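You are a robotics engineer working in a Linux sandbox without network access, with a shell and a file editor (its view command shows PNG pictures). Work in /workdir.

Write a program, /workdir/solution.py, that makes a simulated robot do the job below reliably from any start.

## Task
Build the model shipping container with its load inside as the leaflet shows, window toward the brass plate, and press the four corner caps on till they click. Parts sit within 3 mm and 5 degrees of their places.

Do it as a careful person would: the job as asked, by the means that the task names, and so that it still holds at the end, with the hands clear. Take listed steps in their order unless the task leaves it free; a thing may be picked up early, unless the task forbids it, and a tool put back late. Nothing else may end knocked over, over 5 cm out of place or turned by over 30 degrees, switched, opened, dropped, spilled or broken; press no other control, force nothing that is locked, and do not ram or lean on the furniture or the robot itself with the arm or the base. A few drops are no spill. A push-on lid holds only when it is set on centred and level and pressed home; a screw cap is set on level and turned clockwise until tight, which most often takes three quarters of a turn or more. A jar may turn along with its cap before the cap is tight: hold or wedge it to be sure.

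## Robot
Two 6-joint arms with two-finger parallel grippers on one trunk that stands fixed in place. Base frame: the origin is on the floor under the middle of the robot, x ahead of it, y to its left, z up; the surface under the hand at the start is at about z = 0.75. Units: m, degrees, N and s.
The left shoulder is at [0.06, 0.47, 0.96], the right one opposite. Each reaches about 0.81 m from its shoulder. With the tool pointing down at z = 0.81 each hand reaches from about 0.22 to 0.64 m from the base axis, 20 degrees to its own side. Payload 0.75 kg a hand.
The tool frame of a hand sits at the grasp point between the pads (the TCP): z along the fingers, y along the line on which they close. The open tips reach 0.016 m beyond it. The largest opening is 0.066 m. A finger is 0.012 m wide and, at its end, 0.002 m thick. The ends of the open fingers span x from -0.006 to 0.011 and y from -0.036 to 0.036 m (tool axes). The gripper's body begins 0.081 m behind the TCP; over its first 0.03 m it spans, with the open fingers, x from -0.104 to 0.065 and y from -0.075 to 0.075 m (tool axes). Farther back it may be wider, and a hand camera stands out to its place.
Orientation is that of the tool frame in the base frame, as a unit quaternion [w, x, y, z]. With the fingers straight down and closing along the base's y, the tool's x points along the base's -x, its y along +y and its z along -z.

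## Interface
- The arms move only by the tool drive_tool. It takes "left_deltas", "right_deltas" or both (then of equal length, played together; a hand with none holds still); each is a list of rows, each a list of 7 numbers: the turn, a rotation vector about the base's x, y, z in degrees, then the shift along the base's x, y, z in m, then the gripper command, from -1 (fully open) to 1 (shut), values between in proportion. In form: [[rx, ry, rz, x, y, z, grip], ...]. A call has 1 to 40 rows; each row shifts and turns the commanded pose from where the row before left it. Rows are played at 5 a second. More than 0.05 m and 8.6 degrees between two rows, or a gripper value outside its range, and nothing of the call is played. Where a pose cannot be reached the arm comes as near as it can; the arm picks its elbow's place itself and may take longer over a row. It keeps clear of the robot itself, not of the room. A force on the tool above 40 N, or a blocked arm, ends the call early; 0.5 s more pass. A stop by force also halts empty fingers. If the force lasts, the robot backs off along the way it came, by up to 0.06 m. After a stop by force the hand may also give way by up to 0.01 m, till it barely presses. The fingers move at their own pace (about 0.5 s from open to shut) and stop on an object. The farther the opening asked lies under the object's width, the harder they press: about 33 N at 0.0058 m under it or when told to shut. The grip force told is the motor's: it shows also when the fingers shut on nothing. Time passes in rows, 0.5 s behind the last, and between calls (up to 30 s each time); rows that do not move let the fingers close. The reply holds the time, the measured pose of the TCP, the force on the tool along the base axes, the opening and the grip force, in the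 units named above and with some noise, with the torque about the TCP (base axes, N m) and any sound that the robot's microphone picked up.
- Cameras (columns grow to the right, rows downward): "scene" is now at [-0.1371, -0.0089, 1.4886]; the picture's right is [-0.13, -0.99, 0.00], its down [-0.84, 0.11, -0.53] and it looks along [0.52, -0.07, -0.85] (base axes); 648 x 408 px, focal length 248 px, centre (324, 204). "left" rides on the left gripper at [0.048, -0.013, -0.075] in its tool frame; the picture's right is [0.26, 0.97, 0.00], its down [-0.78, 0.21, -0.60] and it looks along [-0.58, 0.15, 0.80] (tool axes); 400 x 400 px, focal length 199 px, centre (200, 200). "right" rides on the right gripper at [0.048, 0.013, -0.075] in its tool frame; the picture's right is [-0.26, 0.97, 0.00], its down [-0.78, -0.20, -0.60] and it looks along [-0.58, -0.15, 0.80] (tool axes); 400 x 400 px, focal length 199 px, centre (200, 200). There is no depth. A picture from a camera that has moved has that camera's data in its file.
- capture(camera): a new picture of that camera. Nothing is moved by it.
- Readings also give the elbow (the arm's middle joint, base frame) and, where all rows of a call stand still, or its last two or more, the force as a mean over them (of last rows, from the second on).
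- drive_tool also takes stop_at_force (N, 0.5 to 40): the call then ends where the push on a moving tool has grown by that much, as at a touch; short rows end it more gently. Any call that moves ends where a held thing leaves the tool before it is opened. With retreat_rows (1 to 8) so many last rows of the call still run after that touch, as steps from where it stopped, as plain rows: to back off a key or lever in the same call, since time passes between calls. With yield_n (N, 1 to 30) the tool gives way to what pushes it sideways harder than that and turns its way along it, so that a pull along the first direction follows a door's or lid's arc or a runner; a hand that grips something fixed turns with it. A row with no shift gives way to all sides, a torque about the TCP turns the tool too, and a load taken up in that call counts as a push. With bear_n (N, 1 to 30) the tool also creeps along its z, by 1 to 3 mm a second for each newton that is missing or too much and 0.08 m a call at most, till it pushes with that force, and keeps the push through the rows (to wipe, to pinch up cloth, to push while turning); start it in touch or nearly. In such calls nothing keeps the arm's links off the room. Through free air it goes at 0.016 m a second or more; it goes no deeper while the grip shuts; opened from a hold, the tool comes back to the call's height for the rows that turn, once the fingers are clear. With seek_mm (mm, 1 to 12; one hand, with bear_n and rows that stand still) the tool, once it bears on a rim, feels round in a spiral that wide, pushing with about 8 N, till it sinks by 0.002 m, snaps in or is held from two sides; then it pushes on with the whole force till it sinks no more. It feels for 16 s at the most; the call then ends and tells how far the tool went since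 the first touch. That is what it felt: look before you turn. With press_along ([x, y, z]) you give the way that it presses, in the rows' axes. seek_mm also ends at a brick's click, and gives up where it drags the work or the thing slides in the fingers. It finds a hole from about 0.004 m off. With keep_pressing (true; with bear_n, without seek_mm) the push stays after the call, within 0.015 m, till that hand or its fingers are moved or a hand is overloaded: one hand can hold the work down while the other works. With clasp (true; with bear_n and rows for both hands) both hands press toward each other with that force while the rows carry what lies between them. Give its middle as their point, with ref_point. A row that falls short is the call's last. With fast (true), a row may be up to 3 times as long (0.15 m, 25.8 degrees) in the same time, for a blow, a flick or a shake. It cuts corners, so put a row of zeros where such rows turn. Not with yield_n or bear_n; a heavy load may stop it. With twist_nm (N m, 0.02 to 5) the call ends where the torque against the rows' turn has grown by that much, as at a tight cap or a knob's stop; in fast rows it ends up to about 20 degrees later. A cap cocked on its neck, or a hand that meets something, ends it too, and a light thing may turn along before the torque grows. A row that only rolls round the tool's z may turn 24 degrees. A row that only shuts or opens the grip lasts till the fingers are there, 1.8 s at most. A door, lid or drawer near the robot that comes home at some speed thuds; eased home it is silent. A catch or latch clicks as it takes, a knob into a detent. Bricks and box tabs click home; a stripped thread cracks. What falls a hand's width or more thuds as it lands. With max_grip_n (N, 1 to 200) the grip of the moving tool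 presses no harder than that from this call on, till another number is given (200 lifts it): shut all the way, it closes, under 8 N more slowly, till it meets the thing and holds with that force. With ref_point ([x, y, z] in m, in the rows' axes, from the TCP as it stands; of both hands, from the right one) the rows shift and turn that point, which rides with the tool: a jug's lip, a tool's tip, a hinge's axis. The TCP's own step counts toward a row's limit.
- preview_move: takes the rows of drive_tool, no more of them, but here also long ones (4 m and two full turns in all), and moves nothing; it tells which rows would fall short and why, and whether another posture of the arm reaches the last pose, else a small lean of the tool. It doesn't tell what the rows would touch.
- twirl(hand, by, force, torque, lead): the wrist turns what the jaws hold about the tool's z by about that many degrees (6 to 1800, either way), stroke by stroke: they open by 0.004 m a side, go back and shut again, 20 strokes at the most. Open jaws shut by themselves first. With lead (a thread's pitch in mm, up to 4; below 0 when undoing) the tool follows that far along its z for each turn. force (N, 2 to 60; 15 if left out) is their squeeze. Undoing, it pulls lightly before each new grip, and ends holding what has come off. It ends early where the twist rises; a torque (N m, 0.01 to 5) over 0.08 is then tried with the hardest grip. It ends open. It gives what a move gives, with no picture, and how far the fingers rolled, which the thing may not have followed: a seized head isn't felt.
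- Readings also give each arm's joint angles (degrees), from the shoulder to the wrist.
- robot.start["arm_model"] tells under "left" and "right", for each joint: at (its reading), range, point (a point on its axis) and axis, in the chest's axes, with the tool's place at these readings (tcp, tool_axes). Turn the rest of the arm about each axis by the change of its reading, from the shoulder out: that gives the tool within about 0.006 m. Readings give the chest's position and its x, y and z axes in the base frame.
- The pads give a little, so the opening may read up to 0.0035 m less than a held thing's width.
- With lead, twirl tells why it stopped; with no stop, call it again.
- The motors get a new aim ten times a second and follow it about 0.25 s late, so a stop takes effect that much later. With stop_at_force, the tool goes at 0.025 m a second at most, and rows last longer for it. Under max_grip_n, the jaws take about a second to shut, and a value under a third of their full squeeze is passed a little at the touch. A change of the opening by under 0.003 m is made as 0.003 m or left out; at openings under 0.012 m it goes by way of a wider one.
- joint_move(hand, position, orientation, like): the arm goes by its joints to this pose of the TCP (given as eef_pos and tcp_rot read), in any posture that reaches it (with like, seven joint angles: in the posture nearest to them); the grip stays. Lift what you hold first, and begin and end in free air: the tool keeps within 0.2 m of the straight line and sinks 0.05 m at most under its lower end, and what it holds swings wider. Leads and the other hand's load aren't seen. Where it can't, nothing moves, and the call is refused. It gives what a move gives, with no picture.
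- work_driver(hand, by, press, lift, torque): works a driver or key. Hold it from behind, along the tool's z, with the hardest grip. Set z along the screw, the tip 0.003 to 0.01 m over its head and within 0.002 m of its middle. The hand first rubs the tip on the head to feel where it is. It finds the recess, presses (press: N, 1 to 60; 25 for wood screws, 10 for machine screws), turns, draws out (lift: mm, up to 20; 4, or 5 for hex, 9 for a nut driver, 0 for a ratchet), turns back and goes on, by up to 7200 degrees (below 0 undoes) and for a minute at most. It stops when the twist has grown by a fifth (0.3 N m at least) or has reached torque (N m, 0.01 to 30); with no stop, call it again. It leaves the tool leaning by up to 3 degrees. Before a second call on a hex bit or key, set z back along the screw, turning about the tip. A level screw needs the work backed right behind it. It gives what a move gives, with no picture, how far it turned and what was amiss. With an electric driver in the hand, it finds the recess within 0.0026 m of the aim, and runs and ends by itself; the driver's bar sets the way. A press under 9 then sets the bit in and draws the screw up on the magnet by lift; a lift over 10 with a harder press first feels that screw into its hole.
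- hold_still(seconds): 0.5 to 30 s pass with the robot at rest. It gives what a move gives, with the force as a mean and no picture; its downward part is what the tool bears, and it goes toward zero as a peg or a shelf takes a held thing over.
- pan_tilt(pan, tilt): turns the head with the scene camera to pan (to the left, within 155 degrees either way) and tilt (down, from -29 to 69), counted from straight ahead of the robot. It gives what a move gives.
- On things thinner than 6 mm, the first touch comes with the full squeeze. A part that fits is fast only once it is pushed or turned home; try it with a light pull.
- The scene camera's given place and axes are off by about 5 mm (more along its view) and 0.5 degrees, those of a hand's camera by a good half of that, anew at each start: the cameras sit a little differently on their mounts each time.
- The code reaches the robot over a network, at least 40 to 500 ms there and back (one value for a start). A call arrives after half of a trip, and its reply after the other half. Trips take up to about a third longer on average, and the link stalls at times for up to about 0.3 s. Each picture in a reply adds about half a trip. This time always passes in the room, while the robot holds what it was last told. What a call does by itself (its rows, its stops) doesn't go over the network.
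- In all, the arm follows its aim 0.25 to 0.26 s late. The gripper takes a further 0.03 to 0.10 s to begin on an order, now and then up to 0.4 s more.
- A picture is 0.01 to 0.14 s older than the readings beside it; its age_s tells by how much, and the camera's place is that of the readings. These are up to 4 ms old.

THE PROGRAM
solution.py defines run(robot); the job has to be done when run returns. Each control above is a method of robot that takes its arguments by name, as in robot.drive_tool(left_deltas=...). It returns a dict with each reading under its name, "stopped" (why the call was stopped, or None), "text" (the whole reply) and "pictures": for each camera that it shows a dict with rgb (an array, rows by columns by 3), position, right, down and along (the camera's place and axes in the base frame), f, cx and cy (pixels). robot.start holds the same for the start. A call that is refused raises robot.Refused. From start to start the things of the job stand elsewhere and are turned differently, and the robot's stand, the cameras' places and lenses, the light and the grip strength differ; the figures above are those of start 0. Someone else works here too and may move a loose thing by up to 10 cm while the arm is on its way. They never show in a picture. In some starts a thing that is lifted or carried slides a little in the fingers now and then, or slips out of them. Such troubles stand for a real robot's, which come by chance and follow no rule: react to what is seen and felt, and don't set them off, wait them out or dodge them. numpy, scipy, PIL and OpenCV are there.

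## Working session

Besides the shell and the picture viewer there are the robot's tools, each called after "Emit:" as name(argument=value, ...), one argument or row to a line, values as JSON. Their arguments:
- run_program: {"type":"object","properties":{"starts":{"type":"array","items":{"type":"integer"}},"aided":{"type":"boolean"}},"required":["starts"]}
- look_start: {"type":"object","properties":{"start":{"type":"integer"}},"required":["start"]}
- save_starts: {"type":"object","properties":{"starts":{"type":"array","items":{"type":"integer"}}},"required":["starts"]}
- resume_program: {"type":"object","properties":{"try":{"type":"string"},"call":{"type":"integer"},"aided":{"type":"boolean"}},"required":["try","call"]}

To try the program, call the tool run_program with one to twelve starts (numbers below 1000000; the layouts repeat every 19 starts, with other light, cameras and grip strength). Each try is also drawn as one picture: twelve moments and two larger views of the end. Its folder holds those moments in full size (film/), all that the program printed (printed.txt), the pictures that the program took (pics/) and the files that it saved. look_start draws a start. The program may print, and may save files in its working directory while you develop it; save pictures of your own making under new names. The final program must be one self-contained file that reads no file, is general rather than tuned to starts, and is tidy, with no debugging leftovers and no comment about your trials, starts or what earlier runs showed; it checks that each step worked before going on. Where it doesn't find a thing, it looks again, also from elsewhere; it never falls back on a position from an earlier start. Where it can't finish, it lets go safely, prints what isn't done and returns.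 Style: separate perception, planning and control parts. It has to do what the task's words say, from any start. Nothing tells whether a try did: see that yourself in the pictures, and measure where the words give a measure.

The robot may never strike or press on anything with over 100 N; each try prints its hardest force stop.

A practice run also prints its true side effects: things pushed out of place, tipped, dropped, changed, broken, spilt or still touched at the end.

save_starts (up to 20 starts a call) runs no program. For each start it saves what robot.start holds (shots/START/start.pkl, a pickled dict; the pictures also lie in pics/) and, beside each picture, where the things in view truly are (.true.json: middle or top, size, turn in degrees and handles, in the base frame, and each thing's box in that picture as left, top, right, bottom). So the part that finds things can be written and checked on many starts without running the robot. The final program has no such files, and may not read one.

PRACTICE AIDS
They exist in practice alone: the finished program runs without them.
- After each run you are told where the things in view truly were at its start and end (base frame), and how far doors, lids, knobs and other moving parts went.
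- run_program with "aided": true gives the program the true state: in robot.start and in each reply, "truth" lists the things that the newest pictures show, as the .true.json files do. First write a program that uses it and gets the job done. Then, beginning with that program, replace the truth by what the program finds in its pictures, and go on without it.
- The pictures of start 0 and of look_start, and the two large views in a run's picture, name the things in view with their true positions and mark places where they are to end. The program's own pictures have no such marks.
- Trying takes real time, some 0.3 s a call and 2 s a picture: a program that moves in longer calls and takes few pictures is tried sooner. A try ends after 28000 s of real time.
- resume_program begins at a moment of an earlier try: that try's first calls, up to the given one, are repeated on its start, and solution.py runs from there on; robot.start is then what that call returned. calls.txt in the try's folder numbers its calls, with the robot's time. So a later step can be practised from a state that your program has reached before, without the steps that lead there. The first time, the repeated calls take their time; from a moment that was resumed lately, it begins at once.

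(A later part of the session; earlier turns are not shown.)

```bash
cd /workdir; cat src/90_fit.py src/95_job.py; cat dev_tail.py rp.py
```

```text
# ======================================================================================
# Control: taking parts and setting them in
# ======================================================================================

class Fitter:
    """Carries out the moves that the planners chose, and checks each."""

    HOVER = 2.5 * MM
    DIP = 4.5 * MM
    DIPS = 10
    NO_FORCE = np.zeros(3)
    CREEP = np.array([0.3 * DEG, 1 * DEG, 0.3 * DEG, 0.6 * MM, 0.2 * MM, 0.6 * MM])

    def __init__(self, scout, planner):
        self.scout, self.planner, self.origin = scout, planner, None
        self.link, self.belief, self.arms = scout.link, scout.belief, scout.arms

    def approach(self, touch, place, height, opening):
        """Brings the open hand that high above a grip."""
        arm, tool = self.arms[touch.hand], touch.tool(place)
        self.arms[self.belief.other(touch.hand)].park()
        arm.open(min(opening, touch.hand.opening + 1 * MM))
        arm.travel(touch.hand.joints_for(shifted(tool, way_up(tool) * height)))
        arm.open(opening)

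    def grasp(self, touch, place, kind):
        """Goes down around what stands at that place and shuts the fingers on it."""
        arm, tool = self.arms[touch.hand], touch.tool(place)
        up = way_up(tool)
        arm.open(touch.opening)
        height = (touch.hand.pose - tool)[:3, 3] @ up
        arm.settle(shifted(tool, up * height), np.eye(4), spread(2, 2, 2, 4), 2)
        arm.straight(shifted(tool, up * 4 * MM))
        arm.settle(tool @ pose(PADS), pose(PADS), spread(1.2, 1.2, 1, 1.1), 3)
        arm.shut()
        note("shut", touch.hand.opening / MM)
        if not arm.holds(kind):
            self.withdraw(touch.hand, touch.opening, height)
            raise Trouble(f"the fingers missed the {kind.name}")

    def withdraw(self, hand, opening, height):
        self.arms[hand].open(opening)
        self.arms[hand].straight(shifted(hand.pose, way_up(hand.pose) * height))

    def pull(self, touch, rod, course):
        """Slides the plinth by one of its rods."""
        hand, plinth, foot = touch.hand, self.scout.plinth, pose((rod.real, rod.imag, 0))
        self.approach(touch, course[0], touch.station.lift, touch.opening)
        self.scout.track_plinth(self.scout.snap(hand), None)
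        self.grasp(touch, plinth.pose @ foot, ROD)
        start = hand.pose
        try:
            self.arms[hand].drag([touch.tool(place) @ inverse(touch.tool(course[0])) @ start for place in course])
        finally:
            shift = (hand.pose - start)[:3, 3] * (1, 1, 0)
            nearest = min(course, key=lambda place: norm((place - course[0])[:3, 3] - shift))
            place = pose(course[0][:3, 3] + shift, nearest[:3, :3])
            self.belief.put(plinth, None, place @ inverse(foot), spread(0.03, 0.1, 0.1, 0.3))
            self.belief.loosen(plinth, spread(0, 7, 3, 0), place)
            self.withdraw(hand, touch.opening, touch.station.lift)

    def take(self, thing, touch, leave):
        """Picks a part up. False if it has moved so far that the grip has to be planned anew."""
        hand, before = touch.hand, thing.pose
        self.approach(touch, before, Planner.CLEAR, WIDEST if thing.kind in WALLS else touch.opening)
        if not self.scout.confirm(thing, hand):
            self.scout.refind(thing)
            return False
        change = twist_between(touch.tool(before), touch.tool(thing.pose))
        if norm(change[3:]) > 5 * MM or norm(change[:3]) > 7 * DEG:
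            return False
        self.grasp(touch, thing.pose, thing.kind)
        self.attach(thing, touch, leave)
        self.origin = Station(thing.pose, thing.kind.turns, touch.station.depth)
        self.arms[hand].straight(shifted(hand.pose, Z * touch.station.lift), 8 * MM, self.NO_FORCE)
        return True

    def attach(self, thing, touch, leave):
        """The fingers have centred and squared the part. Its frame is turned to that of where it is to go."""
        hand, grip = touch.hand, pose(Z * thing.kind.grip_height)
        held = inverse(hand.pose) @ thing.pose @ touch.turn @ grip
        held = pose(held[:3, 3] * (1, 0, 1), turn_onto(held[:3, 1], Y) @ held[:3, :3])
        self.belief.put(thing, hand, hand.pose @ held @ inverse(leave.turn @ grip), np.zeros(6))
        self.belief.loosen(thing, 1.5 * self.CREEP, hand.pose @ pose(PADS))

    def check_hold(self, thing):
        if not self.arms[thing.parent].holds(thing.kind):
            raise Trouble(f"the {thing.kind.name} has slipped out")

    @staticmethod
    def height(thing, station):
        return (thing.pose - station.place)[2, 3]

    def deliver(self, thing, touch):
        """Sets a held part down, at a second go if the model has been moved meanwhile."""
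        try:
            self.set_down(thing, touch.station, touch.opening)
        except Moved:
            self.scout.locate_plinth(touch.hand)
            self.set_down(thing, touch.station, touch.opening)

    def set_down(self, thing, station, opening):
        """Carries a held part to a station, sets it in and lets go."""
        hand, arm = thing.parent, self.arms[thing.parent]
        self.check_hold(thing)
        arm.travel(hand.joints_for(shifted(station.place, Z * station.lift) @ inverse(thing.local)))
        self.check_hold(thing)
        self.scout.watch(thing, hand)
        if not self.planner.suits(thing, station):
            raise Trouble(f"the {thing.kind.name} sits badly in the fingers")
        try:
            if station.depth:
                self.engage(thing, station)
                self.arms[self.belief.other(hand)].park()
            if thing.kind is CAP and station.depth:
                self.press(arm, station.place @ inverse(thing.local), (0, 6, 11, 16, 21))
            else:
                self.lower(thing, station)
        except Trouble:
            arm.straight(shifted(hand.pose, Z * (station.lift - self.height(thing, station))), 8 * MM, self.NO_FORCE)
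            raise
        arm.open(opening)
        parent, height = station.plinth if isinstance(station, Seat) else None, self.height(thing, station)
        self.belief.put(thing, parent, shifted(thing.pose, -Z * height), spread(1.2, 1.5, 0.8, 0.8 + max(height / MM - 2, 0)))
        self.withdraw(hand, opening, Planner.CLEAR)

    def hover(self, thing, mouth):
        """The pose just above the mouth from which a swing of the shoulder brings the part into it."""
        hand = thing.parent
        above = np.clip((thing.pose - mouth)[2, 3], self.HOVER - 0.5 * MM, self.HOVER + 0.5 * MM)
        joints = self.arms[hand].swung(hand.joints_for(mouth @ inverse(thing.local)), thing.local, -above)
        return hand.pose_at(joints) @ thing.local

    def engage(self, thing, station):
        """Brings a held part into the mouth of a station: line up, look, dip, and after a miss aim anew."""
        hand, arm, misses = thing.parent, self.arms[thing.parent], []
        half, eyes = thing.shape.high[:2], [hand]
        tolerances = np.r_[np.minimum(0.9 * MM / half[::-1], 1 * DEG), min(0.3 * station.play[1] / half[0], 1 * DEG),
                           0.45 * station.play, 1 * MM]

        def mouth():
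            return shifted(station.place, Z * station.depth)

        for dip in range(self.DIPS):
            if dip == (0 if thing.kind in WALLS + (ROOF,) else 3) and self.scout.post_lookout(thing):
                eyes.append(self.belief.other(hand))
                self.scout.watch(thing, eyes[1])
            aim = next_aim(thing.kind, station.play, misses)
            for look in range(3):
                goal = self.hover(thing, nudge(mouth(), aim))
                if look and (np.abs(twist_between(thing.pose, goal)) < 1.3 * tolerances).all():
                    break
                arm.settle(goal, thing.local, tolerances, 6)
                for eye in eyes if look < 2 else ():
                    self.scout.watch(thing, eye)
            self.check_hold(thing)
            if self.dips_in(thing, mouth()):
                return
            misses.append(twist_between(mouth(), thing.pose))
            note("miss", thing.kind.name, dip, aim / spread(1, 1, 1, 1))
            arm.swing(thing.local, misses[-1][5] - self.HOVER - 0.5 * MM)
            self.belief.loosen(thing, self.CREEP, hand.pose @ pose(PADS))
        raise Trouble(f"the {thing.kind.name} does not go in")

    def dips_in(self, thing, mouth):
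        """Whether a held part sinks into the mouth below it, at a light push or else a firmer one."""
        for depth in self.DIP, 1.5 * self.DIP:
            self.arms[thing.parent].swing(thing.local, (thing.pose - mouth)[2, 3] + depth, self.NO_FORCE)
            note("dip", thing.kind.name, twist_between(mouth, thing.pose) / spread(1, 1, 1, 1))
            if (thing.pose - mouth)[2, 3] < -2.2 * MM:
                return True
        return False

    def lower(self, thing, station):
        """Goes down till the part rests, with more force where it binds. If it is well in, it may yet fall home."""
        arm, force = self.arms[thing.parent], 0
        while force <= 12:
            before = self.height(thing, station)
            goal = before - 35 * MM if before > 40 * MM else -1.5 * MM
            arm.straight(shifted(station.place, Z * goal) @ inverse(thing.local), 6 * MM, -Z * force)
            note("lower", thing.kind.name, force, twist_between(station.place, thing.pose) / spread(1, 1, 1, 1))
            self.check_hold(thing)
            height = self.height(thing, station)
            if height < 1 * MM or (force and before - 0.4 * MM < height < 2.2 * MM):
                return
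            if height > goal + (5 * MM if goal > 0 else 0):
                force += 4
        if height > max(3 * MM, station.depth / 2):
            raise Trouble(f"the {thing.kind.name} is stuck")

    def press(self, arm, tool, forces):
        """Pushes down toward a pose of the tool, harder and harder, till something clicks."""
        clicks = self.link.clicks
        for force in forces:
            below = max((arm.hand.pose - tool)[2, 3] - (2 if force else 8) * MM, -2 * MM)
            arm.straight(shifted(tool, Z * below), 4 * MM, -Z * force)
            note("press", force, twist_between(tool, arm.hand.pose) / spread(1, 1, 1, 1), self.link.clicks)
            if self.link.clicks > clicks:
                return

    def press_home(self, cap, hand):
        """Pushes on a cap that stands on its rod with the tips of the shut fingers."""
        arm, matrix = self.arms[hand], hand.pose[:3, :3]
        tips = np.array([FINGER[0, 2 if matrix[2, 0] < 0 else 1], 0, FINGER[0, 0]]) * MM
        tool = pose(apply(cap.pose, Z * CAP.height) - matrix @ tips, matrix)
        arm.shut()
        arm.settle(shifted(tool, Z * 6 * MM), np.eye(4), spread(2, 2, 1, 2), 4)
        try:
            self.press(arm, tool, (0, 12, 20, 26, 32))
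        finally:
            arm.straight(shifted(hand.pose, Z * Planner.CLEAR))

    def verify(self, thing, seat, hand):
        """Looks whether a part that was let go sits in its seat."""
        trace = self.scout.track_plinth(self.scout.snap(hand), None).get(thing)
        if trace is None or trace.fit < Sight.GOOD or not seat.takes(thing):
            self.belief.loosen(thing, spread(3, 3, 2, 2))
            points, pictures = apply(thing.pose, thing.kind.sketches[60][0][:, 0]), []
            for _ in range(2):
                pictures.append(self.scout.view(hand, thing.middle, points, (0.09, 0.13, 0.18), earlier=pictures))
                self.scout.track_plinth(pictures[-1], None)
            if not seat.takes(thing):
                raise Trouble(f"the {thing.kind.name} does not sit right")
        seat.part = thing
        self.belief.pin(thing, pose(np.r_[thing.pose[:2, 3], seat.place[2, 3]], rot(Z * yaw_of(thing.pose))),
                        spread(0.3, 1000, 1000, 0.3), seat.plinth)

    def latch(self, cap, seat, hand, clicks):
        """Sees to it that a cap which was let go has clicked since there were so many clicks."""
        if self.link.clicks == clicks:
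            self.scout.track_plinth(self.scout.snap(hand), None)
            self.press_home(cap, hand)
        if self.link.clicks == clicks:
            raise Trouble("the cap does not click")
        seat.part = cap
        self.belief.put(cap, seat.plinth, seat.place, spread(1, 1, 0.5, 0.5))

    def free_hands(self):
        """After trouble: puts down what a hand still holds, and looks for what it has lost."""
        for hand, arm in self.arms.items():
            thing = self.belief.held(hand)
            stations = [self.origin] + [station for station, _ in self.planner.stopovers(thing, True)] if thing else []
            for station in itertools.islice((station for station in stations if self.planner.suits(thing, station)), 3):
                with contextlib.suppress(Trouble):
                    self.set_down(thing, station, thing.kind.width + 10 * MM)
                    break
            if thing and not arm.holds(thing.kind) and thing.parent is hand:
                self.belief.remove(thing)
                arm.open(30 * MM)
                self.scout.search(thing.kind, thing.middle)


# ======================================================================================
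# The job
# ======================================================================================

class Job:
    """Works through the leaflet."""

    TRIES = 6

    def __init__(self, robot):
        self.belief = Belief()
        self.link, space = Link(robot, self.belief), Space(self.belief)
        self.arms = {hand: Arm(self.link, space, hand) for hand in self.belief.hands.values()}
        self.scout, self.planner = Scout(self.link, space, self.arms), Planner(space)
        self.fitter, self.steps, self.stand = Fitter(self.scout, self.planner), [], np.zeros(3)

    def open_seats(self, kind=None):
        return [seat for step in self.steps for seat in step if not seat.part and kind in (None, seat.kind)]

    def spare_parts(self, kind):
        placed = [seat.part for step in self.steps for seat in step]
        return [thing for thing in self.belief.all(kind) if thing not in placed]

    def draw_plinth_near(self):
        """Slides the plinth to where both arms reach all of it, unless it still stands there."""
        if norm(self.scout.plinth.middle - self.stand) < 20 * MM:
            return
        for _ in range(8):
            pull = Slider(self.belief, self.scout.plinth, self.open_seats()).choose(self.planner)
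            if pull is None:
                break
            try:
                self.fitter.pull(*pull)
            except Trouble as trouble:
                print(f"While sliding the plinth, {trouble}.")
            self.scout.locate_plinth(pull[0].hand)
        self.stand = self.scout.plinth.middle

    def choose_part(self, seat):
        """The part for a seat: one that already stands there askew, or else the handiest."""
        if not self.spare_parts(seat.kind) and not self.scout.search(seat.kind):
            return None
        parts = self.spare_parts(seat.kind)
        there = [part for part in parts if part.parent is seat.plinth]
        paired = [part for part, other in pair_up(parts, self.open_seats(seat.kind)) if other is seat]
        return (there + paired + parts)[0]

    def advance(self, thing, seat):
        """Moves a part to its seat, or a stage nearer to it."""
        if tilt_of(thing.pose) > 12 * DEG and thing.parent is None:
            thing = self.scout.refind(thing)
            if thing is None:
                return
        depth = seat.depth if thing.parent else 20 * MM if thing.kind in WALLS else 0
        take, leave, cost = self.planner.plan(thing, Station(thing.pose, thing.kind.turns, depth), seat)
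        note("plan", thing.kind.name, take.hand.name, cost, thing.middle, leave.station is seat)
        clicks = self.link.clicks
        if self.fitter.take(thing, take, leave):
            self.fitter.deliver(thing, leave)
            if leave.station is seat and thing.kind is CAP:
                self.fitter.latch(thing, seat, take.hand, clicks)
            elif leave.station is seat:
                self.fitter.verify(thing, seat, take.hand)

    def fill(self, seat):
        for _ in range(self.TRIES):
            self.draw_plinth_near()
            thing = self.choose_part(seat)
            if thing is None:
                print(f"A {seat.kind.name} is nowhere to be seen.")
                return
            try:
                self.advance(thing, seat)
            except Trouble as trouble:
                print(f"Trouble: {trouble}.")
                self.scout.locate_plinth(self.scout.hand_for(seat.place[:3, 3]))
                self.fitter.free_hands()
            if seat.part:
                return

    def prepare(self):
        self.scout.survey()
        self.steps = leaflet(self.scout.plinth)

    def build(self):
        for step in self.steps:
            for seat in step:
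                if not seat.part:
                    self.fill(seat)
            if not all(seat.part for seat in step):
                return

    def finish(self):
        """Takes the hands clear and tells what is not done."""
        for arm in self.arms.values():
            with contextlib.suppress(Trouble):
                arm.park()
        left = [seat.kind.name for seat in self.open_seats()] if self.steps else ["everything"]
        print("Not done: " + ", ".join(left) + "." if left else "The container is built.")


def run(robot):
    job = Job(robot)
    try:
        job.prepare()
        job.build()
    except Trouble as trouble:
        print(f"Giving up: {trouble}.")
    job.finish()


# ---------------------------------------------------------------- development recorder (not in the final program)
import os, pickle, time, sys, traceback, types
cv2.setNumThreads(1)
RESUME = None
STOP_AFTER = None
DEV = types.SimpleNamespace(calls=0, pics=0, clock=0.0, log=None, stream=None, snaps=0, job=None, draw=True)
_G = globals()


def _fmt(v):
    if isinstance(v, np.ndarray):
        return np.array2string(v, precision=3 if np.abs(v).max(initial=0) < 0.8 else 2, suppress_small=True, max_line_width=300).replace('\n', '')
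    if isinstance(v, (float, np.floating)):
        return '%.3f' % v
    return str(v)


def note(*items):
    if DEV.log:
        DEV.log.write('c%d p%d t%.0f  ' % (DEV.calls, DEV.pics, DEV.clock) + ' '.join(map(_fmt, items)) + '\n'); DEV.log.flush()


_print = print
def print(*a):
    note('PRINT', *a); _print('c%d' % DEV.calls, *a)


def _named():
    out = {}
    for n, v in _G.items():
        if isinstance(v, (Kind, Shape, Fixture)) or (isinstance(v, type) and v.__module__ == Kind.__module__):
            out[n] = v
        if isinstance(v, Kind):
            for a in ('shape', 'solid', 'rack'):
                if hasattr(v, a): out[n + '.' + a] = getattr(v, a)
    return out


def dump(obj, path):
    ids = {id(v): n for n, v in _named().items()}
    class P(pickle.Pickler):
        def persistent_id(self, o):
            if isinstance(o, Recorder): return 'ROBOT'
            return ids.get(id(o))
    with open(path, 'wb') as f: P(f).dump(obj)


def undump(path, robot=None):
    names = dict(_named(), ROBOT=robot)
    class U(pickle.Unpickler):
        def persistent_load(self, n): return names[n]
    return U(open(path, 'rb')).load()


class Recorder:
    def __init__(self, robot):
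        self.robot, self.Refused, self.start = robot, robot.Refused, robot.start
    def __getattr__(self, control):
        def call(**kw):
            DEV.calls += 1
            try: r = getattr(self.robot, control)(**kw)
            except self.Refused as e:
                note('REFUSED', control, str(e)[:300]); raise
            DEV.clock = r.get('clock', DEV.clock)
            slim = {k: v for k, v in r.items() if k not in ('pictures', 'truth')}
            slim['pictures'] = {n: dict(p, rgb=cv2.imencode('.png', np.asarray(p['rgb'], np.uint8))[1]) for n, p in (r.get('pictures') or {}).items()}
            DEV.pics += len(slim['pictures'])
            if DEV.stream: pickle.dump((DEV.calls, control, kw, slim, r.get('truth')), DEV.stream); DEV.stream.flush()
            odd = [l for l in r['text'].splitlines() if not l.startswith(('left_', 'right_', 'clock', 'chest', 'head')) and control != 'capture']
            odd = [l for l in odd if 'joints allow' not in l and 'stops so far' not in l]
            odd = [l for l in odd if l not in DEV.__dict__.setdefault('seen', {}) or any(w in l.lower() for w in ('click', 'thud', 'sound', 'stop', 'heard'))]
            for l in odd: DEV.seen[l] = 1
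            if odd or r.get('stopped'): note('REPLY', control, r.get('stopped'), ' | '.join(odd)[:400])
            return r
        return call


def overlay(pic, traces, k=2):
    im = cv2.resize((255 * (pic.rgb / 255.) ** .7).astype(np.uint8), None, fx=k, fy=k, interpolation=cv2.INTER_CUBIC)
    for t in traces:
        t.locate()
        ok = np.abs(t.offsets) < .8 if hasattr(t, 'offsets') else np.ones(len(t.points), bool)
        for (x, y), o in zip((t.pixels + .5) * k - .5, ok):
            cv2.circle(im, (int(x * 16 + .5), int(y * 16 + .5)), 14, (255, 0, 255) if o and t.fit > .45 else (255, 0, 0) if t.fit > .45 else (255, 255, 0), -1, cv2.LINE_AA, 4)
    return im


_observe, _picture = Sight.observe, Sight.picture
def picture(self, data, hand=None):
    p = _picture(self, data, hand); p.number = DEV.pics; p.drawn = {}
    return p
def observe(self, pic, things=None):
    done = _observe(self, pic, things)
    if getattr(pic, 'number', -1) == DEV.pics:
        note('  saw', pic.hand.name[0] if pic.hand else 's', ' '.join('%s%s:%.2f/%d' % (t.kind.name[:5], '*' if isinstance(t.parent, Hand) else '', tr.fit, len(tr.points)) for t, tr in done.items() if len(done) < 3 or tr.fit < .6 or t.kind is PLINTH or t.parent), len(done))
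        pic.drawn.update(done)
        if DEV.draw:
            os.makedirs('ov', exist_ok=True)
            cv2.imwrite('ov/%03d.jpg' % pic.number, overlay(pic, [tr for t, tr in pic.drawn.items() if t in self.belief.things])[..., ::-1], [1, 88])
    return done
Sight.observe, Sight.picture = observe, picture


def snapshot(job):
    os.makedirs('snap', exist_ok=True)
    dump((job, DEV.calls, DEV.pics, RANDOM.bit_generator.state), 'snap/%04d.pkl' % DEV.calls)
    note('SNAP', DEV.calls, 'cpu', time.process_time())


_fill, _prepare = Job.fill, Job.prepare
def fill(self, seat):
    snapshot(self); note('=== FILL', seat.kind.name, seat.local[:3, 3], 'plinth', state_of(seat.plinth)[0])
    if STOP_AFTER is not None and sum(bool(s.part) for st in self.steps for s in st) >= STOP_AFTER: raise Trouble('dev stop')
    _fill(self, seat)
def prepare(self):
    _prepare(self)
    for h in self.belief.hands.values():
        note('calib', h.name, h.parent.errors[:6] / DEG, h.parent.errors[6:] / MM, 'mount', twist_between(CAMERA_MOUNT[h.name], h.camera.local) / spread(1, 1, 1, 1), 'sd', np.sqrt(np.diag(self.belief.cov)[h.camera.slot]) / spread(1, 1, 1, 1))
Job.fill, Job.prepare = fill, prepare


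def run(robot):
    DEV.log, DEV.stream = open('log.txt', 'w'), open('stream.pkl', 'wb')
    robot = Recorder(robot)
    pickle.dump((0, 'start', {}, {k: v for k, v in robot.start.items()}, None), DEV.stream)
    try:
        if RESUME:
            job, DEV.calls, DEV.pics, RANDOM.bit_generator.state = undump(RESUME, robot)
        else:
            job = Job(robot)
        DEV.job = job
        try:
            if not RESUME: job.prepare()
            job.build()
        except Trouble as trouble:
            print(f"Giving up: {trouble}.")
        job.finish()
    except Exception:
        print(traceback.format_exc()[-1500:])
    _print('calls', DEV.calls, 'pics', DEV.pics, 'clock', DEV.clock, 'cpu %.0f' % time.process_time())
"""replay a recorded run through the solution.py that made it (or another file)"""
import os; os.environ['OMP_NUM_THREADS']='1'
import pickle, sys, numpy as np, cv2, importlib.util
np.set_printoptions(suppress=True,linewidth=220,precision=2)
def stream(run):
    out=[]; f=open(f'/workdir/runs/{run}/stream.pkl','rb')
    while True:
        try: out.append(pickle.load(f))
        except EOFError: return out
def load(path):
    spec=importlib.util.spec_from_file_location('sol',path); m=importlib.util.module_from_spec(spec); sys.modules['sol']=m; spec.loader.exec_module(m); m.DEV.draw=False; return m
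class Done(BaseException): pass
def pic(p): return dict(p,rgb=cv2.imdecode(p['rgb'],-1))
class Replay:
    class Refused(Exception): pass
    def __init__(self,S,m,until=10**9): self.S={s[0]:s for s in S}; self.m=m; self.start=S[0][3]; self.until=until
    def __getattr__(self,control):
        def call(**kw):
            n=self.m.DEV.calls
            if n>self.until or n not in self.S: raise Done()
            _,c,k,r,t=self.S[n]
            if c!=control: print('diverged at',n,c,control); raise Done()
            return dict(r,pictures={a:pic(p) for a,p in r['pictures'].items()})
        return call
def play(run,m,snap=None,until=10**9,log=None):
    S=stream(run); robot=m.Recorder(Replay(S,m,until)); m.DEV.log=log; m.snapshot=lambda job:None
    try:
        if snap:
            job,m.DEV.calls,m.DEV.pics,m.RANDOM.bit_generator.state=m.undump(f'/workdir/runs/{run}/snap/{snap:04d}.pkl',robot); m.DEV.job=job
        else:
            job=m.DEV.job=m.Job(robot); job.prepare()
        job.build()
    except Done: pass
    return job
```

```bash
cd /workdir; cat sh.py tr.py; ls runs | tail -15; for r in runs/017_*; do echo == $r; grep -n "left the tool\|thud\|crash\|slipped" $r/log.txt | cut -c1-200 | head -8; done
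```

```text
"""sh.py run from to : log lines (no saw) ; sh.py run ov n n n : montage"""
import sys,re
run=sys.argv[1]
if sys.argv[2] in('ov','raw'):
    import cv2,numpy as np,glob
    ns=[int(n) for n in sys.argv[3:]]
    ims=[cv2.resize(cv2.imread(f'runs/{run}/ov/{n:03d}.jpg'),(600,600),interpolation=cv2.INTER_AREA) for n in ns]
    for im,n in zip(ims,ns): cv2.putText(im,str(n),(5,590),0,.8,(255,255,255),2)
    w=3 if len(ims)>4 else 2 if len(ims)==4 else len(ims); ims+=[ims[0]*0]*(-len(ims)%w)
    cv2.imwrite('tmp/a.png',np.vstack([np.hstack(ims[i:i+w]) for i in range(0,len(ims),w)]))
else:
    a,b=int(sys.argv[2]),int(sys.argv[3]); full=len(sys.argv)>4
    for l in open(f'runs/{run}/log.txt'):
        m=re.match(r'c(\d+) ',l)
        if m and a<=int(m[1])<=b and (full or not re.search(r' saw |moved\?|SNAP',l)): print(re.sub(r' +',' ',l.rstrip())[:170])
"""tr.py run from to [name] : readings and truth"""
from rp import *
S=stream(sys.argv[1]); a,b=int(sys.argv[2]),int(sys.argv[3]); hand=sys.argv[4]; name=sys.argv[5] if len(sys.argv)>5 else None; last=None
for c,ctl,kw,r,t in S:
    if a<=c<=b:
        if 'left_eef_pos' in r: print(c,'t%.1f'%r['clock'],ctl[:5],len(kw.get(hand+'_deltas',[])),(np.array(r[hand+'_eef_pos'])*1000).round(1),r[hand+'_contact_force'],r[hand+'_gripper_width'],r[hand+'_finger_force'],(r['stopped'] or '')[:60])
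        elif name and t:
            o=[(x['centre'],x['yaw'],x['tilt']) for x in t if name in x['name']]; print(c,'   ',[x for x in o if x not in (last or [])]); last=(last or [])+o
016_start2
016_start4
016_start5
017_start1
017_start12
017_start14
017_start15
017_start16
017_start17
017_start18
017_start3
017_start5
017_start6
017_start7
017_start8
== runs/017_start1
104:c109 p30 t231  REPLY drive_tool stopped in row 25 (left hand): the held thing left the tool; the commanded pose is now the measured one stopped in row 25 (left hand): the held thing left the tool;
105:c110 p30 t232  PRINT Trouble: the left arm was stopped (stopped in row 25 (left hand): the held thing left the tool; the commanded pose is now the measured one).
227:c296 p58 t587  REPLY drive_tool None heard: thud, thud, thud, thud
== runs/017_start12
308:c341 p73 t728  REPLY drive_tool stopped in row 8 (right hand): the held thing left the tool; the commanded pose is now the measured one stopped in row 8 (right hand): the held thing left the tool;
309:c342 p73 t729  PRINT Trouble: the right arm was stopped (stopped in row 8 (right hand): the held thing left the tool; the commanded pose is now the measured one).
== runs/017_start14
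== runs/017_start15
== runs/017_start16
139:c151 p40 t332  REPLY drive_tool stopped in row 13 (right hand): the held thing left the tool; the commanded pose is now the measured one heard: thud | stopped in row 13 (right hand): the held thin
140:c152 p40 t332  PRINT Trouble: the right arm was stopped (stopped in row 13 (right hand): the held thing left the tool; the commanded pose is now the measured one).
177:c191 p53 t433  REPLY drive_tool stopped in row 7 (right hand): the held thing left the tool; the commanded pose is now the measured one stopped in row 7 (right hand): the held thing left the tool;
178:c192 p53 t434  PRINT Trouble: the right arm was stopped (stopped in row 7 (right hand): the held thing left the tool; the commanded pose is now the measured one).
== runs/017_start17
== runs/017_start18
== runs/017_start3
== runs/017_start5
== runs/017_start6
== runs/017_start7
200:c219 p53 t464  REPLY drive_tool stopped in row 8 (left hand): the held thing left the tool; the commanded pose is now the measured one heard: crash | stopped in row 8 (left hand): the held thing l
201:c221 p53 t467  PRINT Trouble: the left arm was stopped (stopped in row 8 (left hand): the held thing left the tool; the commanded pose is now the measured one).
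== runs/017_start8
177:c203 p46 t425  REPLY drive_tool stopped in row 7 (left hand): the held thing left the tool; the commanded pose is now the measured one heard: crash | stopped in row 7 (left hand): the held thing l
178:c205 p46 t428  PRINT Trouble: the left arm was stopped (stopped in row 7 (left hand): the held thing left the tool; the commanded pose is now the measured one).
```

```bash
cd /workdir; for r in runs/017_*; do echo == $r; ls $r | tr '\n' ' '; tail -n 12 $r/printed.txt | cut -c1-160 | awk '!s[substr($0,6)]++' | tail -n 6; done
```

```text
== runs/017_start1
calls.txt film film.png log.txt ov pics printed.txt snap solution.py stream.pkl c110 Trouble: the left arm was stopped (stopped in row 25 (left hand): the held thing left the tool; the commanded pose is now the measured one).
c291 Trouble: the left arm was stopped (stopped in row 6 (left hand): the force on the tool passed its limit at 41 N (the readings are from after the stop); the
c675 A pallet is nowhere to be seen.
c676 Not done: pallet, pallet, bin, marble block, drum, bin, post, post, post, post, short wall, long wall, window, door, roof, cap, cap, cap, cap.
calls 676 pics 227 clock 1441.0 cpu 80
== runs/017_start12
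calls.txt film film.png log.txt ov pics printed.txt snap solution.py stream.pkl c342 Trouble: the right arm was stopped (stopped in row 8 (right hand): the held thing left the tool; the commanded pose is now the measured one).
c387 Trouble: no grip brings the post to its place.
c415 Not done: post, short wall, long wall, window, door, roof, cap, cap, cap, cap.
calls 415 pics 103 clock 951.7 cpu 46
== runs/017_start14
calls.txt film film.png log.txt ov pics printed.txt snap solution.py stream.pkl c189 Trouble: no grip brings the marble block to its place.
c568 Trouble: no grip brings the cap to its place.
c622 Giving up: the plinth is not to be made out.
c622 Not done: cap, cap, cap.
calls 622 pics 153 clock 1496.8 cpu 69
== runs/017_start15
calls.txt film film.png log.txt ov pics printed.txt snap solution.py stream.pkl c257 Trouble: no grip brings the bin to its place.
c278 Not done: bin, post, post, post, post, short wall, long wall, window, door, roof, cap, cap, cap, cap.
calls 278 pics 76 clock 680.0 cpu 52
== runs/017_start16
calls.txt film film.png log.txt ov pics printed.txt snap solution.py stream.pkl c192 Trouble: the right arm was stopped (stopped in row 7 (right hand): the held thing left the tool; the commanded pose is now the measured one).
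c443 Trouble: the fingers missed the post.
c745 Trouble: no grip brings the cap to its place.
c783 Giving up: the plinth is not to be made out.
c783 Not done: cap.
calls 783 pics 185 clock 1696.5 cpu 85
== runs/017_start17
calls.txt film film.png log.txt ov pics printed.txt snap solution.py stream.pkl c588 Trouble: the cap sits badly in the fingers.
c634 Trouble: the left arm does not reach.
c765 The container is built.
calls 765 pics 150 clock 1657.5 cpu 67
== runs/017_start18
calls.txt film film.png log.txt ov pics printed.txt snap solution.py stream.pkl c650 Trouble: no grip brings the cap to its place.
c663 Not done: cap.
calls 663 pics 147 clock 1394.3 cpu 78
== runs/017_start3
calls.txt film film.png log.txt ov pics printed.txt snap solution.py stream.pkl c534 Trouble: the way is not free.
c906 Trouble: no grip brings the cap to its place.
c1020 Trouble: no grip brings the cap to its place.
c1083 Not done: cap.
calls 1083 pics 246 clock 2547.3 cpu 89
== runs/017_start5
calls.txt film film.png log.txt ov pics printed.txt snap solution.py stream.pkl c359 Trouble: the fingers missed the post.
c408 Not done: post, short wall, long wall, window, door, roof, cap, cap, cap, cap.
calls 408 pics 93 clock 988.0 cpu 42
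== runs/017_start6
calls.txt film film.png log.txt ov pics printed.txt snap solution.py stream.pkl c605 Trouble: no grip brings the cap to its place.
c647 Giving up: the plinth is not to be made out.
c647 Not done: cap, cap.
calls 647 pics 159 clock 1477.8 cpu 70
== runs/017_start7
calls.txt film film.png log.txt ov pics printed.txt snap solution.py stream.pkl c221 Trouble: the left arm was stopped (stopped in row 8 (left hand): the held thing left the tool; the commanded pose is now the measured one).
c334 Trouble: the bin does not sit right.
c542 Trouble: the way is not free.
c572 Not done: bin, bin, post, post, post, post, short wall, long wall, window, door, roof, cap, cap, cap, cap.
calls 572 pics 134 clock 1142.5 cpu 53
== runs/017_start8
calls.txt film film.png log.txt ov pics printed.txt snap solution.py stream.pkl c205 Trouble: the left arm was stopped (stopped in row 7 (left hand): the held thing left the tool; the commanded pose is now the measured one).
c480 Trouble: the bin does not go in.
c1203 Trouble: the bin does not go in.
c1543 Not done: bin, bin, post, post, post, post, short wall, long wall, window, door, roof, cap, cap, cap, cap.
calls 1543 pics 272 clock 2641.6 cpu 89
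```

```bash
cd /workdir; python3 sh.py 017_start7 195 222 f; python3 tr.py 017_start7 200 222 left bin; echo; python3 sh.py 017_start8 180 206 f;  python3 tr.py 017_start8 185 206 left bin
```

```text
c195 p50 t428 saw l plint:0.95/621 palle:1.00/18 palle:0.97/79 palle:0.58/63 6
c195 p50 t428 moved? bin 0.907 0.929
c195 p50 t428 saw l bin*:0.68/182 1
c200 p50 t436 settled 5 [-0.72 0.47 -0.03 -0.39 -0.12 -0.89]
c201 p51 t436 saw l plint:0.97/615 palle:0.93/10 palle:1.00/79 palle:0.76/63 6
c201 p51 t436 moved? bin 0.906 0.929
c201 p51 t436 saw l bin*:0.71/182 1
c202 p51 t439 dip bin [-0.93 0.45 -0.03 0.79 0.84 -1.74]
c203 p51 t441 dip bin [-1.04 0.67 0.03 0.39 0.49 -1.29]
c203 p51 t441 miss bin 0 [0. 0. 0. 0. 0. 0.]
c210 p51 t452 settled 5 [-1.32 0.64 -0.06 0.27 -0.44 -1.76]
c211 p52 t452 saw l plint:0.96/610 palle:0.98/78 palle:0.99/37 5
c211 p52 t452 moved? bin 0.911 0.921
c211 p52 t452 saw l bin*:0.71/182 1
c217 p52 t462 settled 5 [-1.26 0.86 0.08 -0.15 -0.13 0.56]
c218 p53 t462 saw l plint:0.96/617 palle:1.00/10 palle:0.99/80 palle:1.00/38 6
c218 p53 t462 moved? bin 0.829 0.925
c218 p53 t462 saw l bin*:0.72/175 1
c219 p53 t464 REPLY drive_tool stopped in row 8 (left hand): the held thing left the tool; the commanded pose is now the measured one heard: crash | stopped in row 8 (lef
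c221 p53 t467 PRINT Trouble: the left arm was stopped (stopped in row 8 (left hand): the held thing left the tool; the commanded pose is now the measured one).
200 t436.4 drive 5 [351.4 -46.9 812. ] [-0.7, 2.3, -1.5] 0.0428 32.7 
201     [([0.349, -0.049, 0.801], 148.0, 7), ([0.438, -0.346, 0.778], -90.0, 0)]
202 t438.6 drive 7 [352.4 -45.9 808.3] [2.3, -3.4, 2.5] 0.0428 33.2 
203 t440.6 drive 7 [352.  -46.  808.7] [-3.9, 6.4, 0.1] 0.0428 33.2 
204 t442.6 drive 7 [351.9 -46.4 809.5] [-1.0, 1.5, -0.7] 0.0428 33.5 
205 t444.2 drive 5 [351.7 -46.7 810.5] [2.8, -4.6, -0.7] 0.0428 32.9 
206 t445.8 drive 5 [351.5 -46.8 809.8] [2.7, -4.5, -0.9] 0.0428 33.3 
207 t447.4 drive 5 [351.5 -46.9 809.7] [2.7, -3.4, 0.3] 0.0428 32.6 
208 t449.0 drive 5 [351.5 -46.9 809.8] [-1.4, 0.1, -0.4] 0.0428 32.8 
209 t450.6 drive 5 [351.5 -47.  809.9] [0.3, 0.5, -0.5] 0.0428 32.9 
210 t452.2 drive 5 [351.5 -47.1 810.2] [-0.6, 1.8, -0.1] 0.0428 33.1 
211     [([0.349, -0.049, 0.8], 149.0, 7)]
212 t454.0 drive 5 [351.5 -47.2 810.3] [1.2, -2.1, -0.7] 0.0428 33.2 
213 t455.6 drive 5 [351.7 -46.9 812.2] [1.1, -2.0, -2.3] 0.0428 32.9 
214 t457.2 drive 5 [351.5 -46.5 812.4] [-1.9, 2.8, -1.4] 0.0428 32.8 
215 t458.8 drive 5 [351.6 -46.6 812.6] [0.7, -1.0, -1.0] 0.0428 33.1 
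216 t460.4 drive 5 [351.5 -46.5 812.7] [-1.6, 3.2, -1.4] 0.0428 33.0 
217 t462.0 drive 5 [351.3 -46.7 812.8] [1.5, -3.5, -0.9] 0.0428 32.7 
218     [([0.349, -0.049, 0.802], 149.0, 7)]
219 t464.3 drive 11 [348.8 -50.2 803.8] [1.4, -1.5, 0.3] 0.0 24.5 stopped in row 8 (left hand): the held thing left the tool; 
220 t465.1 joint 0 [348.9 -50.  803.4] [-0.4, 0.4, -0.7] 0.0 25.1 
221 t467.3 drive 8 [348.5 -50.2 817.7] [0.5, -0.3, 0.3] 0.0 25.0 
222 t473.7 drive 29 [ 359.2  499.7 1050.5] [-0.2, -0.8, -0.6] 0.0 25.1 

c180 p44 t388 dip bin [-1.22 0.94 0.17 1.13 0.56 -0.08]
c181 p44 t390 dip bin [-1.27 1.05 0.12 0.97 0.1 -0.09]
c181 p44 t390 miss bin 0 [0. 0. 0. 0. 0. 0.]
c188 p44 t402 settled 5 [-1.63 1.45 -0.35 -0.03 -0.02 -0.09]
c189 p45 t402 saw l plint:0.99/598 palle:0.96/36 palle:1.00/77 4
c189 p45 t402 moved? bin 0.897 0.992
c189 p45 t402 saw l bin*:0.94/184 1
c195 p45 t413 settled 5 [-0.63 1.06 -0.18 0.07 -1.07 0.56]
c196 p46 t413 saw l plint:0.97/624 palle:0.83/38 palle:0.99/82 4
c196 p46 t413 moved? bin 0.888 1.001
c196 p46 t413 saw l bin*:0.93/180 1
c202 p46 t424 settled 5 [-0.73 0.51 0.1 1.08 -0.7 1.85]
c203 p46 t425 REPLY drive_tool stopped in row 7 (left hand): the held thing left the tool; the commanded pose is now the measured one heard: crash | stopped in row 7 (lef
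c205 p46 t428 PRINT Trouble: the left arm was stopped (stopped in row 7 (left hand): the held thing left the tool; the commanded pose is now the measured one).
185 t397.4 drive 5 [340.2 -49.5 818.2] [0.0, 1.5, -0.9] 0.0429 33.5 
186 t399.0 drive 5 [340.2 -49.6 818.5] [-0.9, 1.5, -1.2] 0.0429 33.2 
187 t400.6 drive 5 [340.1 -49.7 818.7] [0.4, -0.7, -0.4] 0.0429 33.3 
188 t402.2 drive 5 [340.1 -49.7 818.8] [0.5, -0.2, -2.0] 0.0429 33.1 
189     [([0.337, -0.057, 0.8], 75.0, 8), ([0.438, -0.346, 0.778], -90.0, 0)]
190 t404.7 drive 8 [340.3 -49.7 820.6] [4.1, -5.2, -0.1] 0.0429 32.7 
191 t406.3 drive 5 [340.2 -49.1 821.7] [0.9, -0.2, 0.0] 0.0429 33.2 
192 t407.9 drive 5 [339.7 -49.8 822.2] [1.8, -0.2, -1.0] 0.0429 32.8 
193 t409.5 drive 5 [339.7 -49.9 822.4] [0.3, -1.1, -1.4] 0.0429 32.4 
194 t411.1 drive 5 [339.7 -49.9 823.7] [0.2, 3.4, -2.1] 0.0429 32.6 
195 t412.7 drive 5 [338.8 -50.9 822.1] [2.2, -3.3, 0.4] 0.0429 32.9 
196     [([0.337, -0.057, 0.804], 75.0, 1)]
197 t415.4 drive 9 [342.2 -50.3 821.8] [-0.6, 0.8, -0.9] 0.0429 33.1 
198 t417.0 drive 5 [341.7 -50.7 821.7] [-0.8, 2.1, -0.6] 0.0429 32.4 
199 t418.6 drive 5 [341.5 -51.  820.5] [1.2, -1.8, 2.5] 0.0429 32.4 
200 t420.2 drive 5 [341.8 -51.  820.3] [2.2, -2.3, 3.0] 0.0429 32.8 
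201 t421.9 drive 5 [341.6 -50.3 821. ] [1.1, -1.1, 0.2] 0.0429 33.1 
202 t423.5 drive 5 [341.4 -51.1 820.8] [0.6, -0.6, -0.1] 0.0429 33.2 
203 t425.3 drive 7 [340.  -50.3 812.6] [-0.3, -0.2, 0.9] 0.0 25.9 stopped in row 7 (left hand): the held thing left the tool; 
204 t426.1 joint 0 [340.2 -49.9 812.4] [0.4, -1.5, -0.4] 0.0 25.7 
205 t428.5 drive 9 [339.6 -49.5 833. ] [1.5, -2.1, -0.2] 0.0 25.6 
206 t434.9 drive 29 [ 359.8  499.9 1051.2] [0.2, -0.1, 0.1] 0.0 26.2 
```

View /workdir/runs/017_start17/film.png

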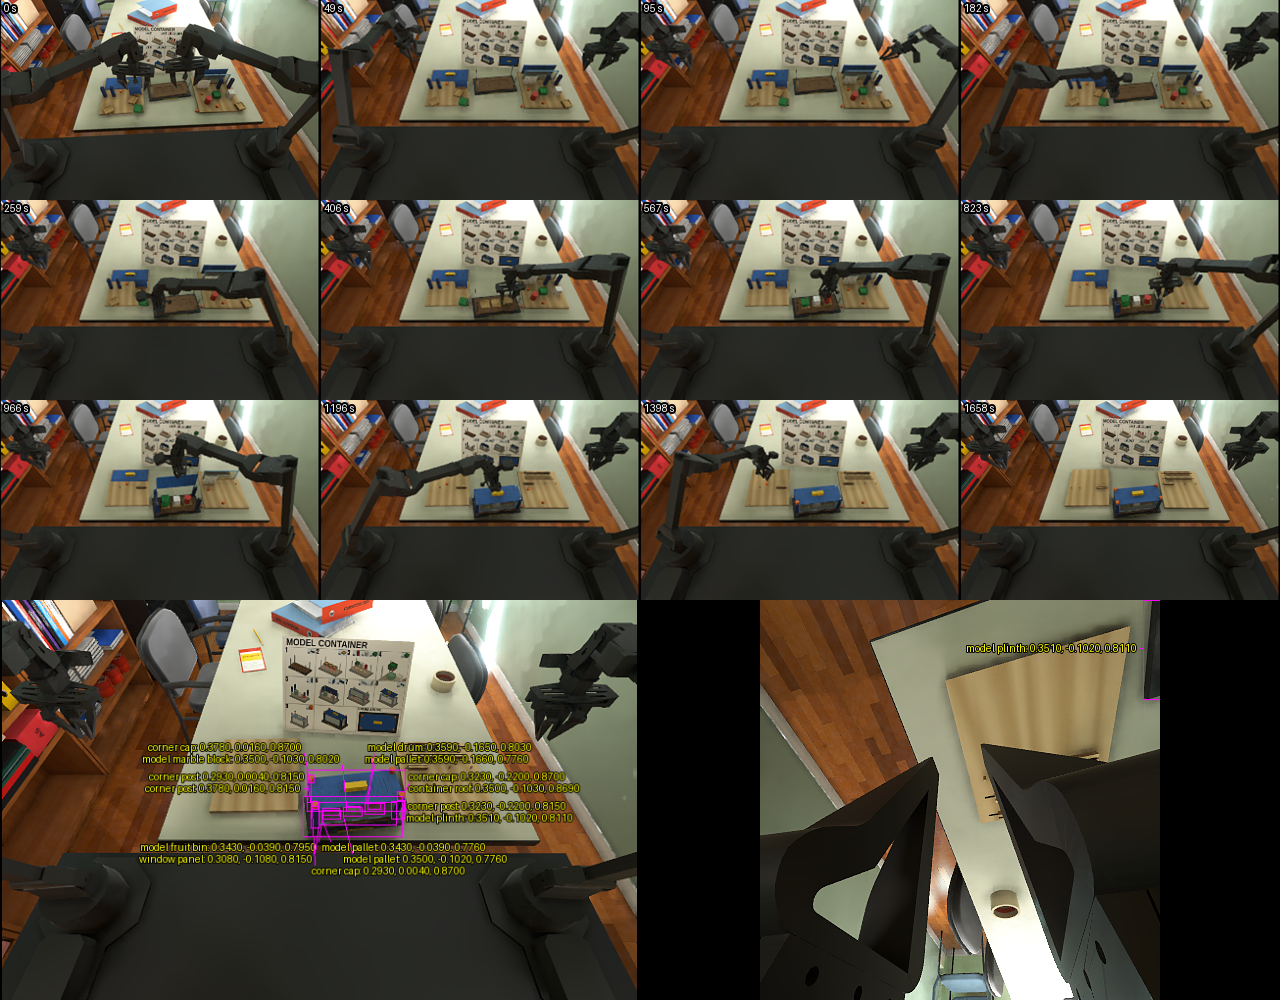

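```bash
cd /workdir; python3 sh.py 017_start1 95 111 f; python3 tr.py 017_start1 100 112 left pallet; echo; python3 sh.py 017_start16 140 192 | grep -v found;  python3 tr.py 017_start16 146 153 right pallet; python3 tr.py 017_start16 183 194 right pallet; echo;  python3 tr.py 017_start12 335 343 right post
```

```text
c98 p29 t205 saw r plint:0.83/916 1
c98 p29 t205 saw r palle:0.26/39 short:0.48/44 4
c98 p29 t205 slide 4.019 []
c98 p29 t205 plan pallet left 1.364 [0.353 0.246 0.77 ] True
c103 p30 t216 saw l board:0.20/118 bin:0.58/7 8
c104 p30 t218 settled 0 [-0.02 -0.13 -0.15 -1.14 0.15 0.14]
c106 p30 t222 settled 1 [-0.05 0.57 0.02 0.41 0.13 -0.97]
c107 p30 t223 shut 49.000
c109 p30 t231 REPLY drive_tool stopped in row 25 (left hand): the held thing left the tool; the commanded pose is now the measured one stopped in row 25 (left hand): the 
c110 p30 t232 PRINT Trouble: the left arm was stopped (stopped in row 25 (left hand): the held thing left the tool; the commanded pose is now the measured one).
100 t211.1 drive 2 [ 359.3  500.9 1051.8] [-0.8, 0.6, 0.4] 0.0661 0.1 
101 t215.4 drive 18 [354.1 245.7 828.1] [1.5, -0.4, -0.1] 0.0661 0.1 
102 t216.3 drive 2 [354.2 245.2 828.2] [0.9, -0.8, 0.3] 0.0661 0.1 
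103     [([0.404, 0.358, 0.77], 13.0, 0), ([0.352, 0.245, 0.77], 51.0, 0), ([0.451, -0.215, 0.768], 45.0, 18)]
104 t217.6 drive 2 [354.2 245.2 828.1] [1.1, -0.3, 0.0] 0.0661 0.1 
105 t220.2 drive 10 [354.9 245.2 792.3] [-0.2, -1.3, -0.5] 0.0661 0.1 
106 t221.7 drive 5 [353.3 246.7 788.6] [-0.5, 0.1, -0.5] 0.0661 0.0 
107 t223.1 drive 3 [353.4 246.4 788.7] [-0.4, 1.0, 0.3] 0.049 32.5 
108 t225.7 drive 10 [353.6 246.  812.1] [-0.1, -0.2, -1.2] 0.049 32.7 
109 t231.2 drive 25 [350.8 -47.1 818. ] [-0.6, -0.5, -1.1] 0.0 19.8 stopped in row 25 (left hand): the held thing left the tool;
110 t232.0 joint 0 [350.5 -46.1 817.1] [-1.7, 4.1, -1.3] 0.0 19.3 
111 t238.7 drive 30 [ 359.1  500.6 1049.8] [0.5, -0.1, -0.9] 0.0 20.0 
112 t242.7 drive 0 [ 358.9  500.6 1050.1] [-0.2, -0.4, -0.3] 0.0 19.4 

c142 p39 t305 seat pallet [ 0.186 0.201 0.087 0.642 -0.197 0.329] 0.497
c142 p39 t305 === FILL pallet [0.064 0. 0.018] plinth [ 0.393 -0.05 -0.24 ]
c142 p39 t305 plan pallet right 0.989 [ 0.463 -0.21 0.77 ] True
c146 p40 t319 settled 0 [-0.028 0.042 -0.243 -0.718 0.737 0. ]
c148 p40 t324 settled 1 [-0.25 -0.12 -0.09 -0.83 0.91 0.12]
c149 p40 t325 shut 49.000
c151 p40 t332 REPLY drive_tool stopped in row 13 (right hand): the held thing left the tool; the commanded pose is now the measured one heard: thud | stopped in row 13 (r
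c152 p40 t332 PRINT Trouble: the right arm was stopped (stopped in row 13 (right hand): the held thing left the tool; the commanded pose is now the measured one).
c181 p52 t409 plan pallet right 0.928 [ 0.47 -0.166 0.77 ] True
c184 p53 t418 settled 0 [ 0.027 0.186 -0.541 -0.075 -0.508 0. ]
c188 p53 t426 settled 2 [ 0.41 -0.1 -0.6 0.98 0.72 -0.11]
c189 p53 t428 shut 49.000
c191 p53 t433 REPLY drive_tool stopped in row 7 (right hand): the held thing left the tool; the commanded pose is now the measured one stopped in row 7 (right hand): the 
c192 p53 t434 PRINT Trouble: the right arm was stopped (stopped in row 7 (right hand): the held thing left the tool; the commanded pose is now the measured one).
146     [([0.333, -0.034, 0.776], 76.0, 0), ([0.396, -0.049, 0.776], -104.0, 0), ([0.465, -0.209, 0.77], -18.0, 0)]
147 t322.1 drive 9 [ 467.9 -210.4  792.4] [-2.4, -1.6, -0.4] 0.0642 0.1 
148 t323.7 drive 5 [ 468.9 -210.   787.3] [2.3, 1.4, -1.4] 0.0642 0.1 
149 t325.1 drive 3 [ 468.8 -209.9  787.2] [2.5, 2.3, 0.4] 0.049 32.9 
150 t327.8 drive 10 [ 467.8 -209.6  809.8] [2.2, 2.1, -0.3] 0.049 32.7 
151 t331.6 drive 29 [ 475.4 -145.8  915.2] [0.7, 0.5, 0.4] 0.0 24.2 stopped in row 13 (right hand): the held thing left the tool
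152 t332.4 joint 0 [ 475.  -146.1  915.2] [1.7, 0.3, -0.6] 0.0 24.9 
153 t336.7 drive 18 [ 359.3 -501.  1049.9] [0.7, -0.7, 0.0] 0.0 25.4 
183 t418.0 drive 2 [ 476.  -165.7  828.6] [2.0, 1.2, -0.2] 0.0638 0.0 
184     [([0.333, -0.034, 0.776], 76.0, 0), ([0.396, -0.049, 0.776], -104.0, 0), ([0.472, -0.165, 0.771], 12.0, 2)]
185 t420.9 drive 10 [ 474.1 -163.1  792.6] [0.0, 0.9, -1.1] 0.0638 0.0 
186 t422.9 drive 7 [ 474.  -164.4  788.1] [-3.1, -0.1, -0.3] 0.0638 0.0 
187 t424.6 drive 5 [ 474.3 -164.4  788.2] [-4.3, -2.7, 0.9] 0.0638 0.1 
188 t426.2 drive 5 [ 474.5 -164.4  788.2] [-4.2, -2.6, 0.0] 0.0638 0.1 
189 t427.6 drive 3 [ 473.9 -163.7  788. ] [-1.7, -0.7, 0.3] 0.049 33.0 
190 t430.3 drive 10 [ 474.4 -163.3  811.1] [1.8, 1.8, -0.1] 0.049 33.0 
191 t433.0 drive 25 [ 474.1 -161.5  912.4] [1.1, 0.3, -0.2] 0.0 25.8 stopped in row 7 (right hand): the held thing left the tool;
192 t433.9 joint 0 [ 474.  -161.6  912.4] [2.5, 1.4, 0.6] 0.0 25.4 
193 t438.1 drive 18 [ 360.5 -501.7 1049.4] [0.6, -0.7, 0.3] 0.0 25.8 
194 t442.2 drive 0 [ 360.5 -501.5 1049.3] [1.2, 0.2, -0.1] 0.0 25.4 

335     [([0.373, 0.086, 0.815], -163.0, 0), ([0.533, -0.455, 0.804], -84.0, 0), ([0.29, 0.062, 0.815], -163.0, 0), ([0.355, -0.155, 0.815], -73.0, 0)]
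336 t717.8 drive 10 [ 537.1 -455.2  845.1] [0.5, 0.0, -0.2] 0.0323 0.1 
337 t719.5 drive 5 [ 536.7 -455.   843.7] [-1.5, 0.1, 0.5] 0.0323 0.1 
338 t721.4 drive 5 [ 536.6 -455.1  842.5] [0.3, 0.1, -0.3] 0.0323 0.1 
339 t722.8 drive 3 [ 536.7 -455.1  842.5] [0.8, 0.3, 0.1] 0.0172 30.3 
340 t725.5 drive 10 [ 536.9 -455.   865.8] [0.7, 0.1, -0.6] 0.0172 30.0 
341 t728.2 drive 20 [ 536.5 -440.6  968.3] [-2.5, 0.2, -1.7] 0.0 22.3 stopped in row 8 (right hand): the held thing left the tool;
342 t729.1 joint 0 [ 536.5 -440.6  968.4] [-0.2, -0.1, -0.3] 0.0 22.6 
343 t732.2 drive 12 [ 359.4 -499.5 1050. ] [-0.2, -0.2, -0.2] 0.0 22.6 
```

```bash
cd /workdir
cat g2.py; ls tmp/w_*
```

```text
"""replay a run, keep belief + picture at every watch / confirm for offline tests"""
from rp import *
run=sys.argv[1]; m=load(f'runs/{run}/solution.py'); S={s[0]:s for s in stream(run)}; m.print=lambda *a:None
NAMES={'plinth':'model plinth','pallet':'model pallet','bin':'model fruit bin','marble block':'model marble block','drum':'model drum','post':'corner post','long wall':'long ribbed wall','short wall':'short ribbed wall','door':'door panel','window':'window panel','roof':'container roof','cap':'corner cap'}
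def true(th):
    c=[t for t in S[m.DEV.calls][4] or [] if t['name']==NAMES[th.kind.name]]
    return min(c,key=lambda t:np.linalg.norm(t['centre']-th.middle),default=None)
_w=m.Scout.watch; out=[]
def watch(self,thing,hand):
    r=_w(self,thing,hand); t=true(thing); p=true(self.plinth)
    if t:
        off=(self.plinth.middle-p['centre']) if p else np.zeros(3); off[2]=0
        out.append((m.DEV.calls,m.DEV.pics,thing.kind.name,hand is thing.parent,(thing.middle-t['centre']-off)*1000,m.tilt_of(thing.pose)/m.DEG,t['tilt'],r,m.tilt_of(thing.local@m.turn(m.Y*np.pi))/m.DEG))
    return r
m.Scout.watch=watch
try: play(run,m)
except Exception as e: print('exc',e)
pickle.dump(out,open(f'tmp/w_{run}.pkl','wb'))
tmp/w_017_start1.pkl
tmp/w_017_start12.pkl
tmp/w_017_start14.pkl
tmp/w_017_start15.pkl
tmp/w_017_start16.pkl
tmp/w_017_start17.pkl
tmp/w_017_start18.pkl
tmp/w_017_start3.pkl
tmp/w_017_start5.pkl
tmp/w_017_start6.pkl
tmp/w_017_start7.pkl
tmp/w_017_start8.pkl
```

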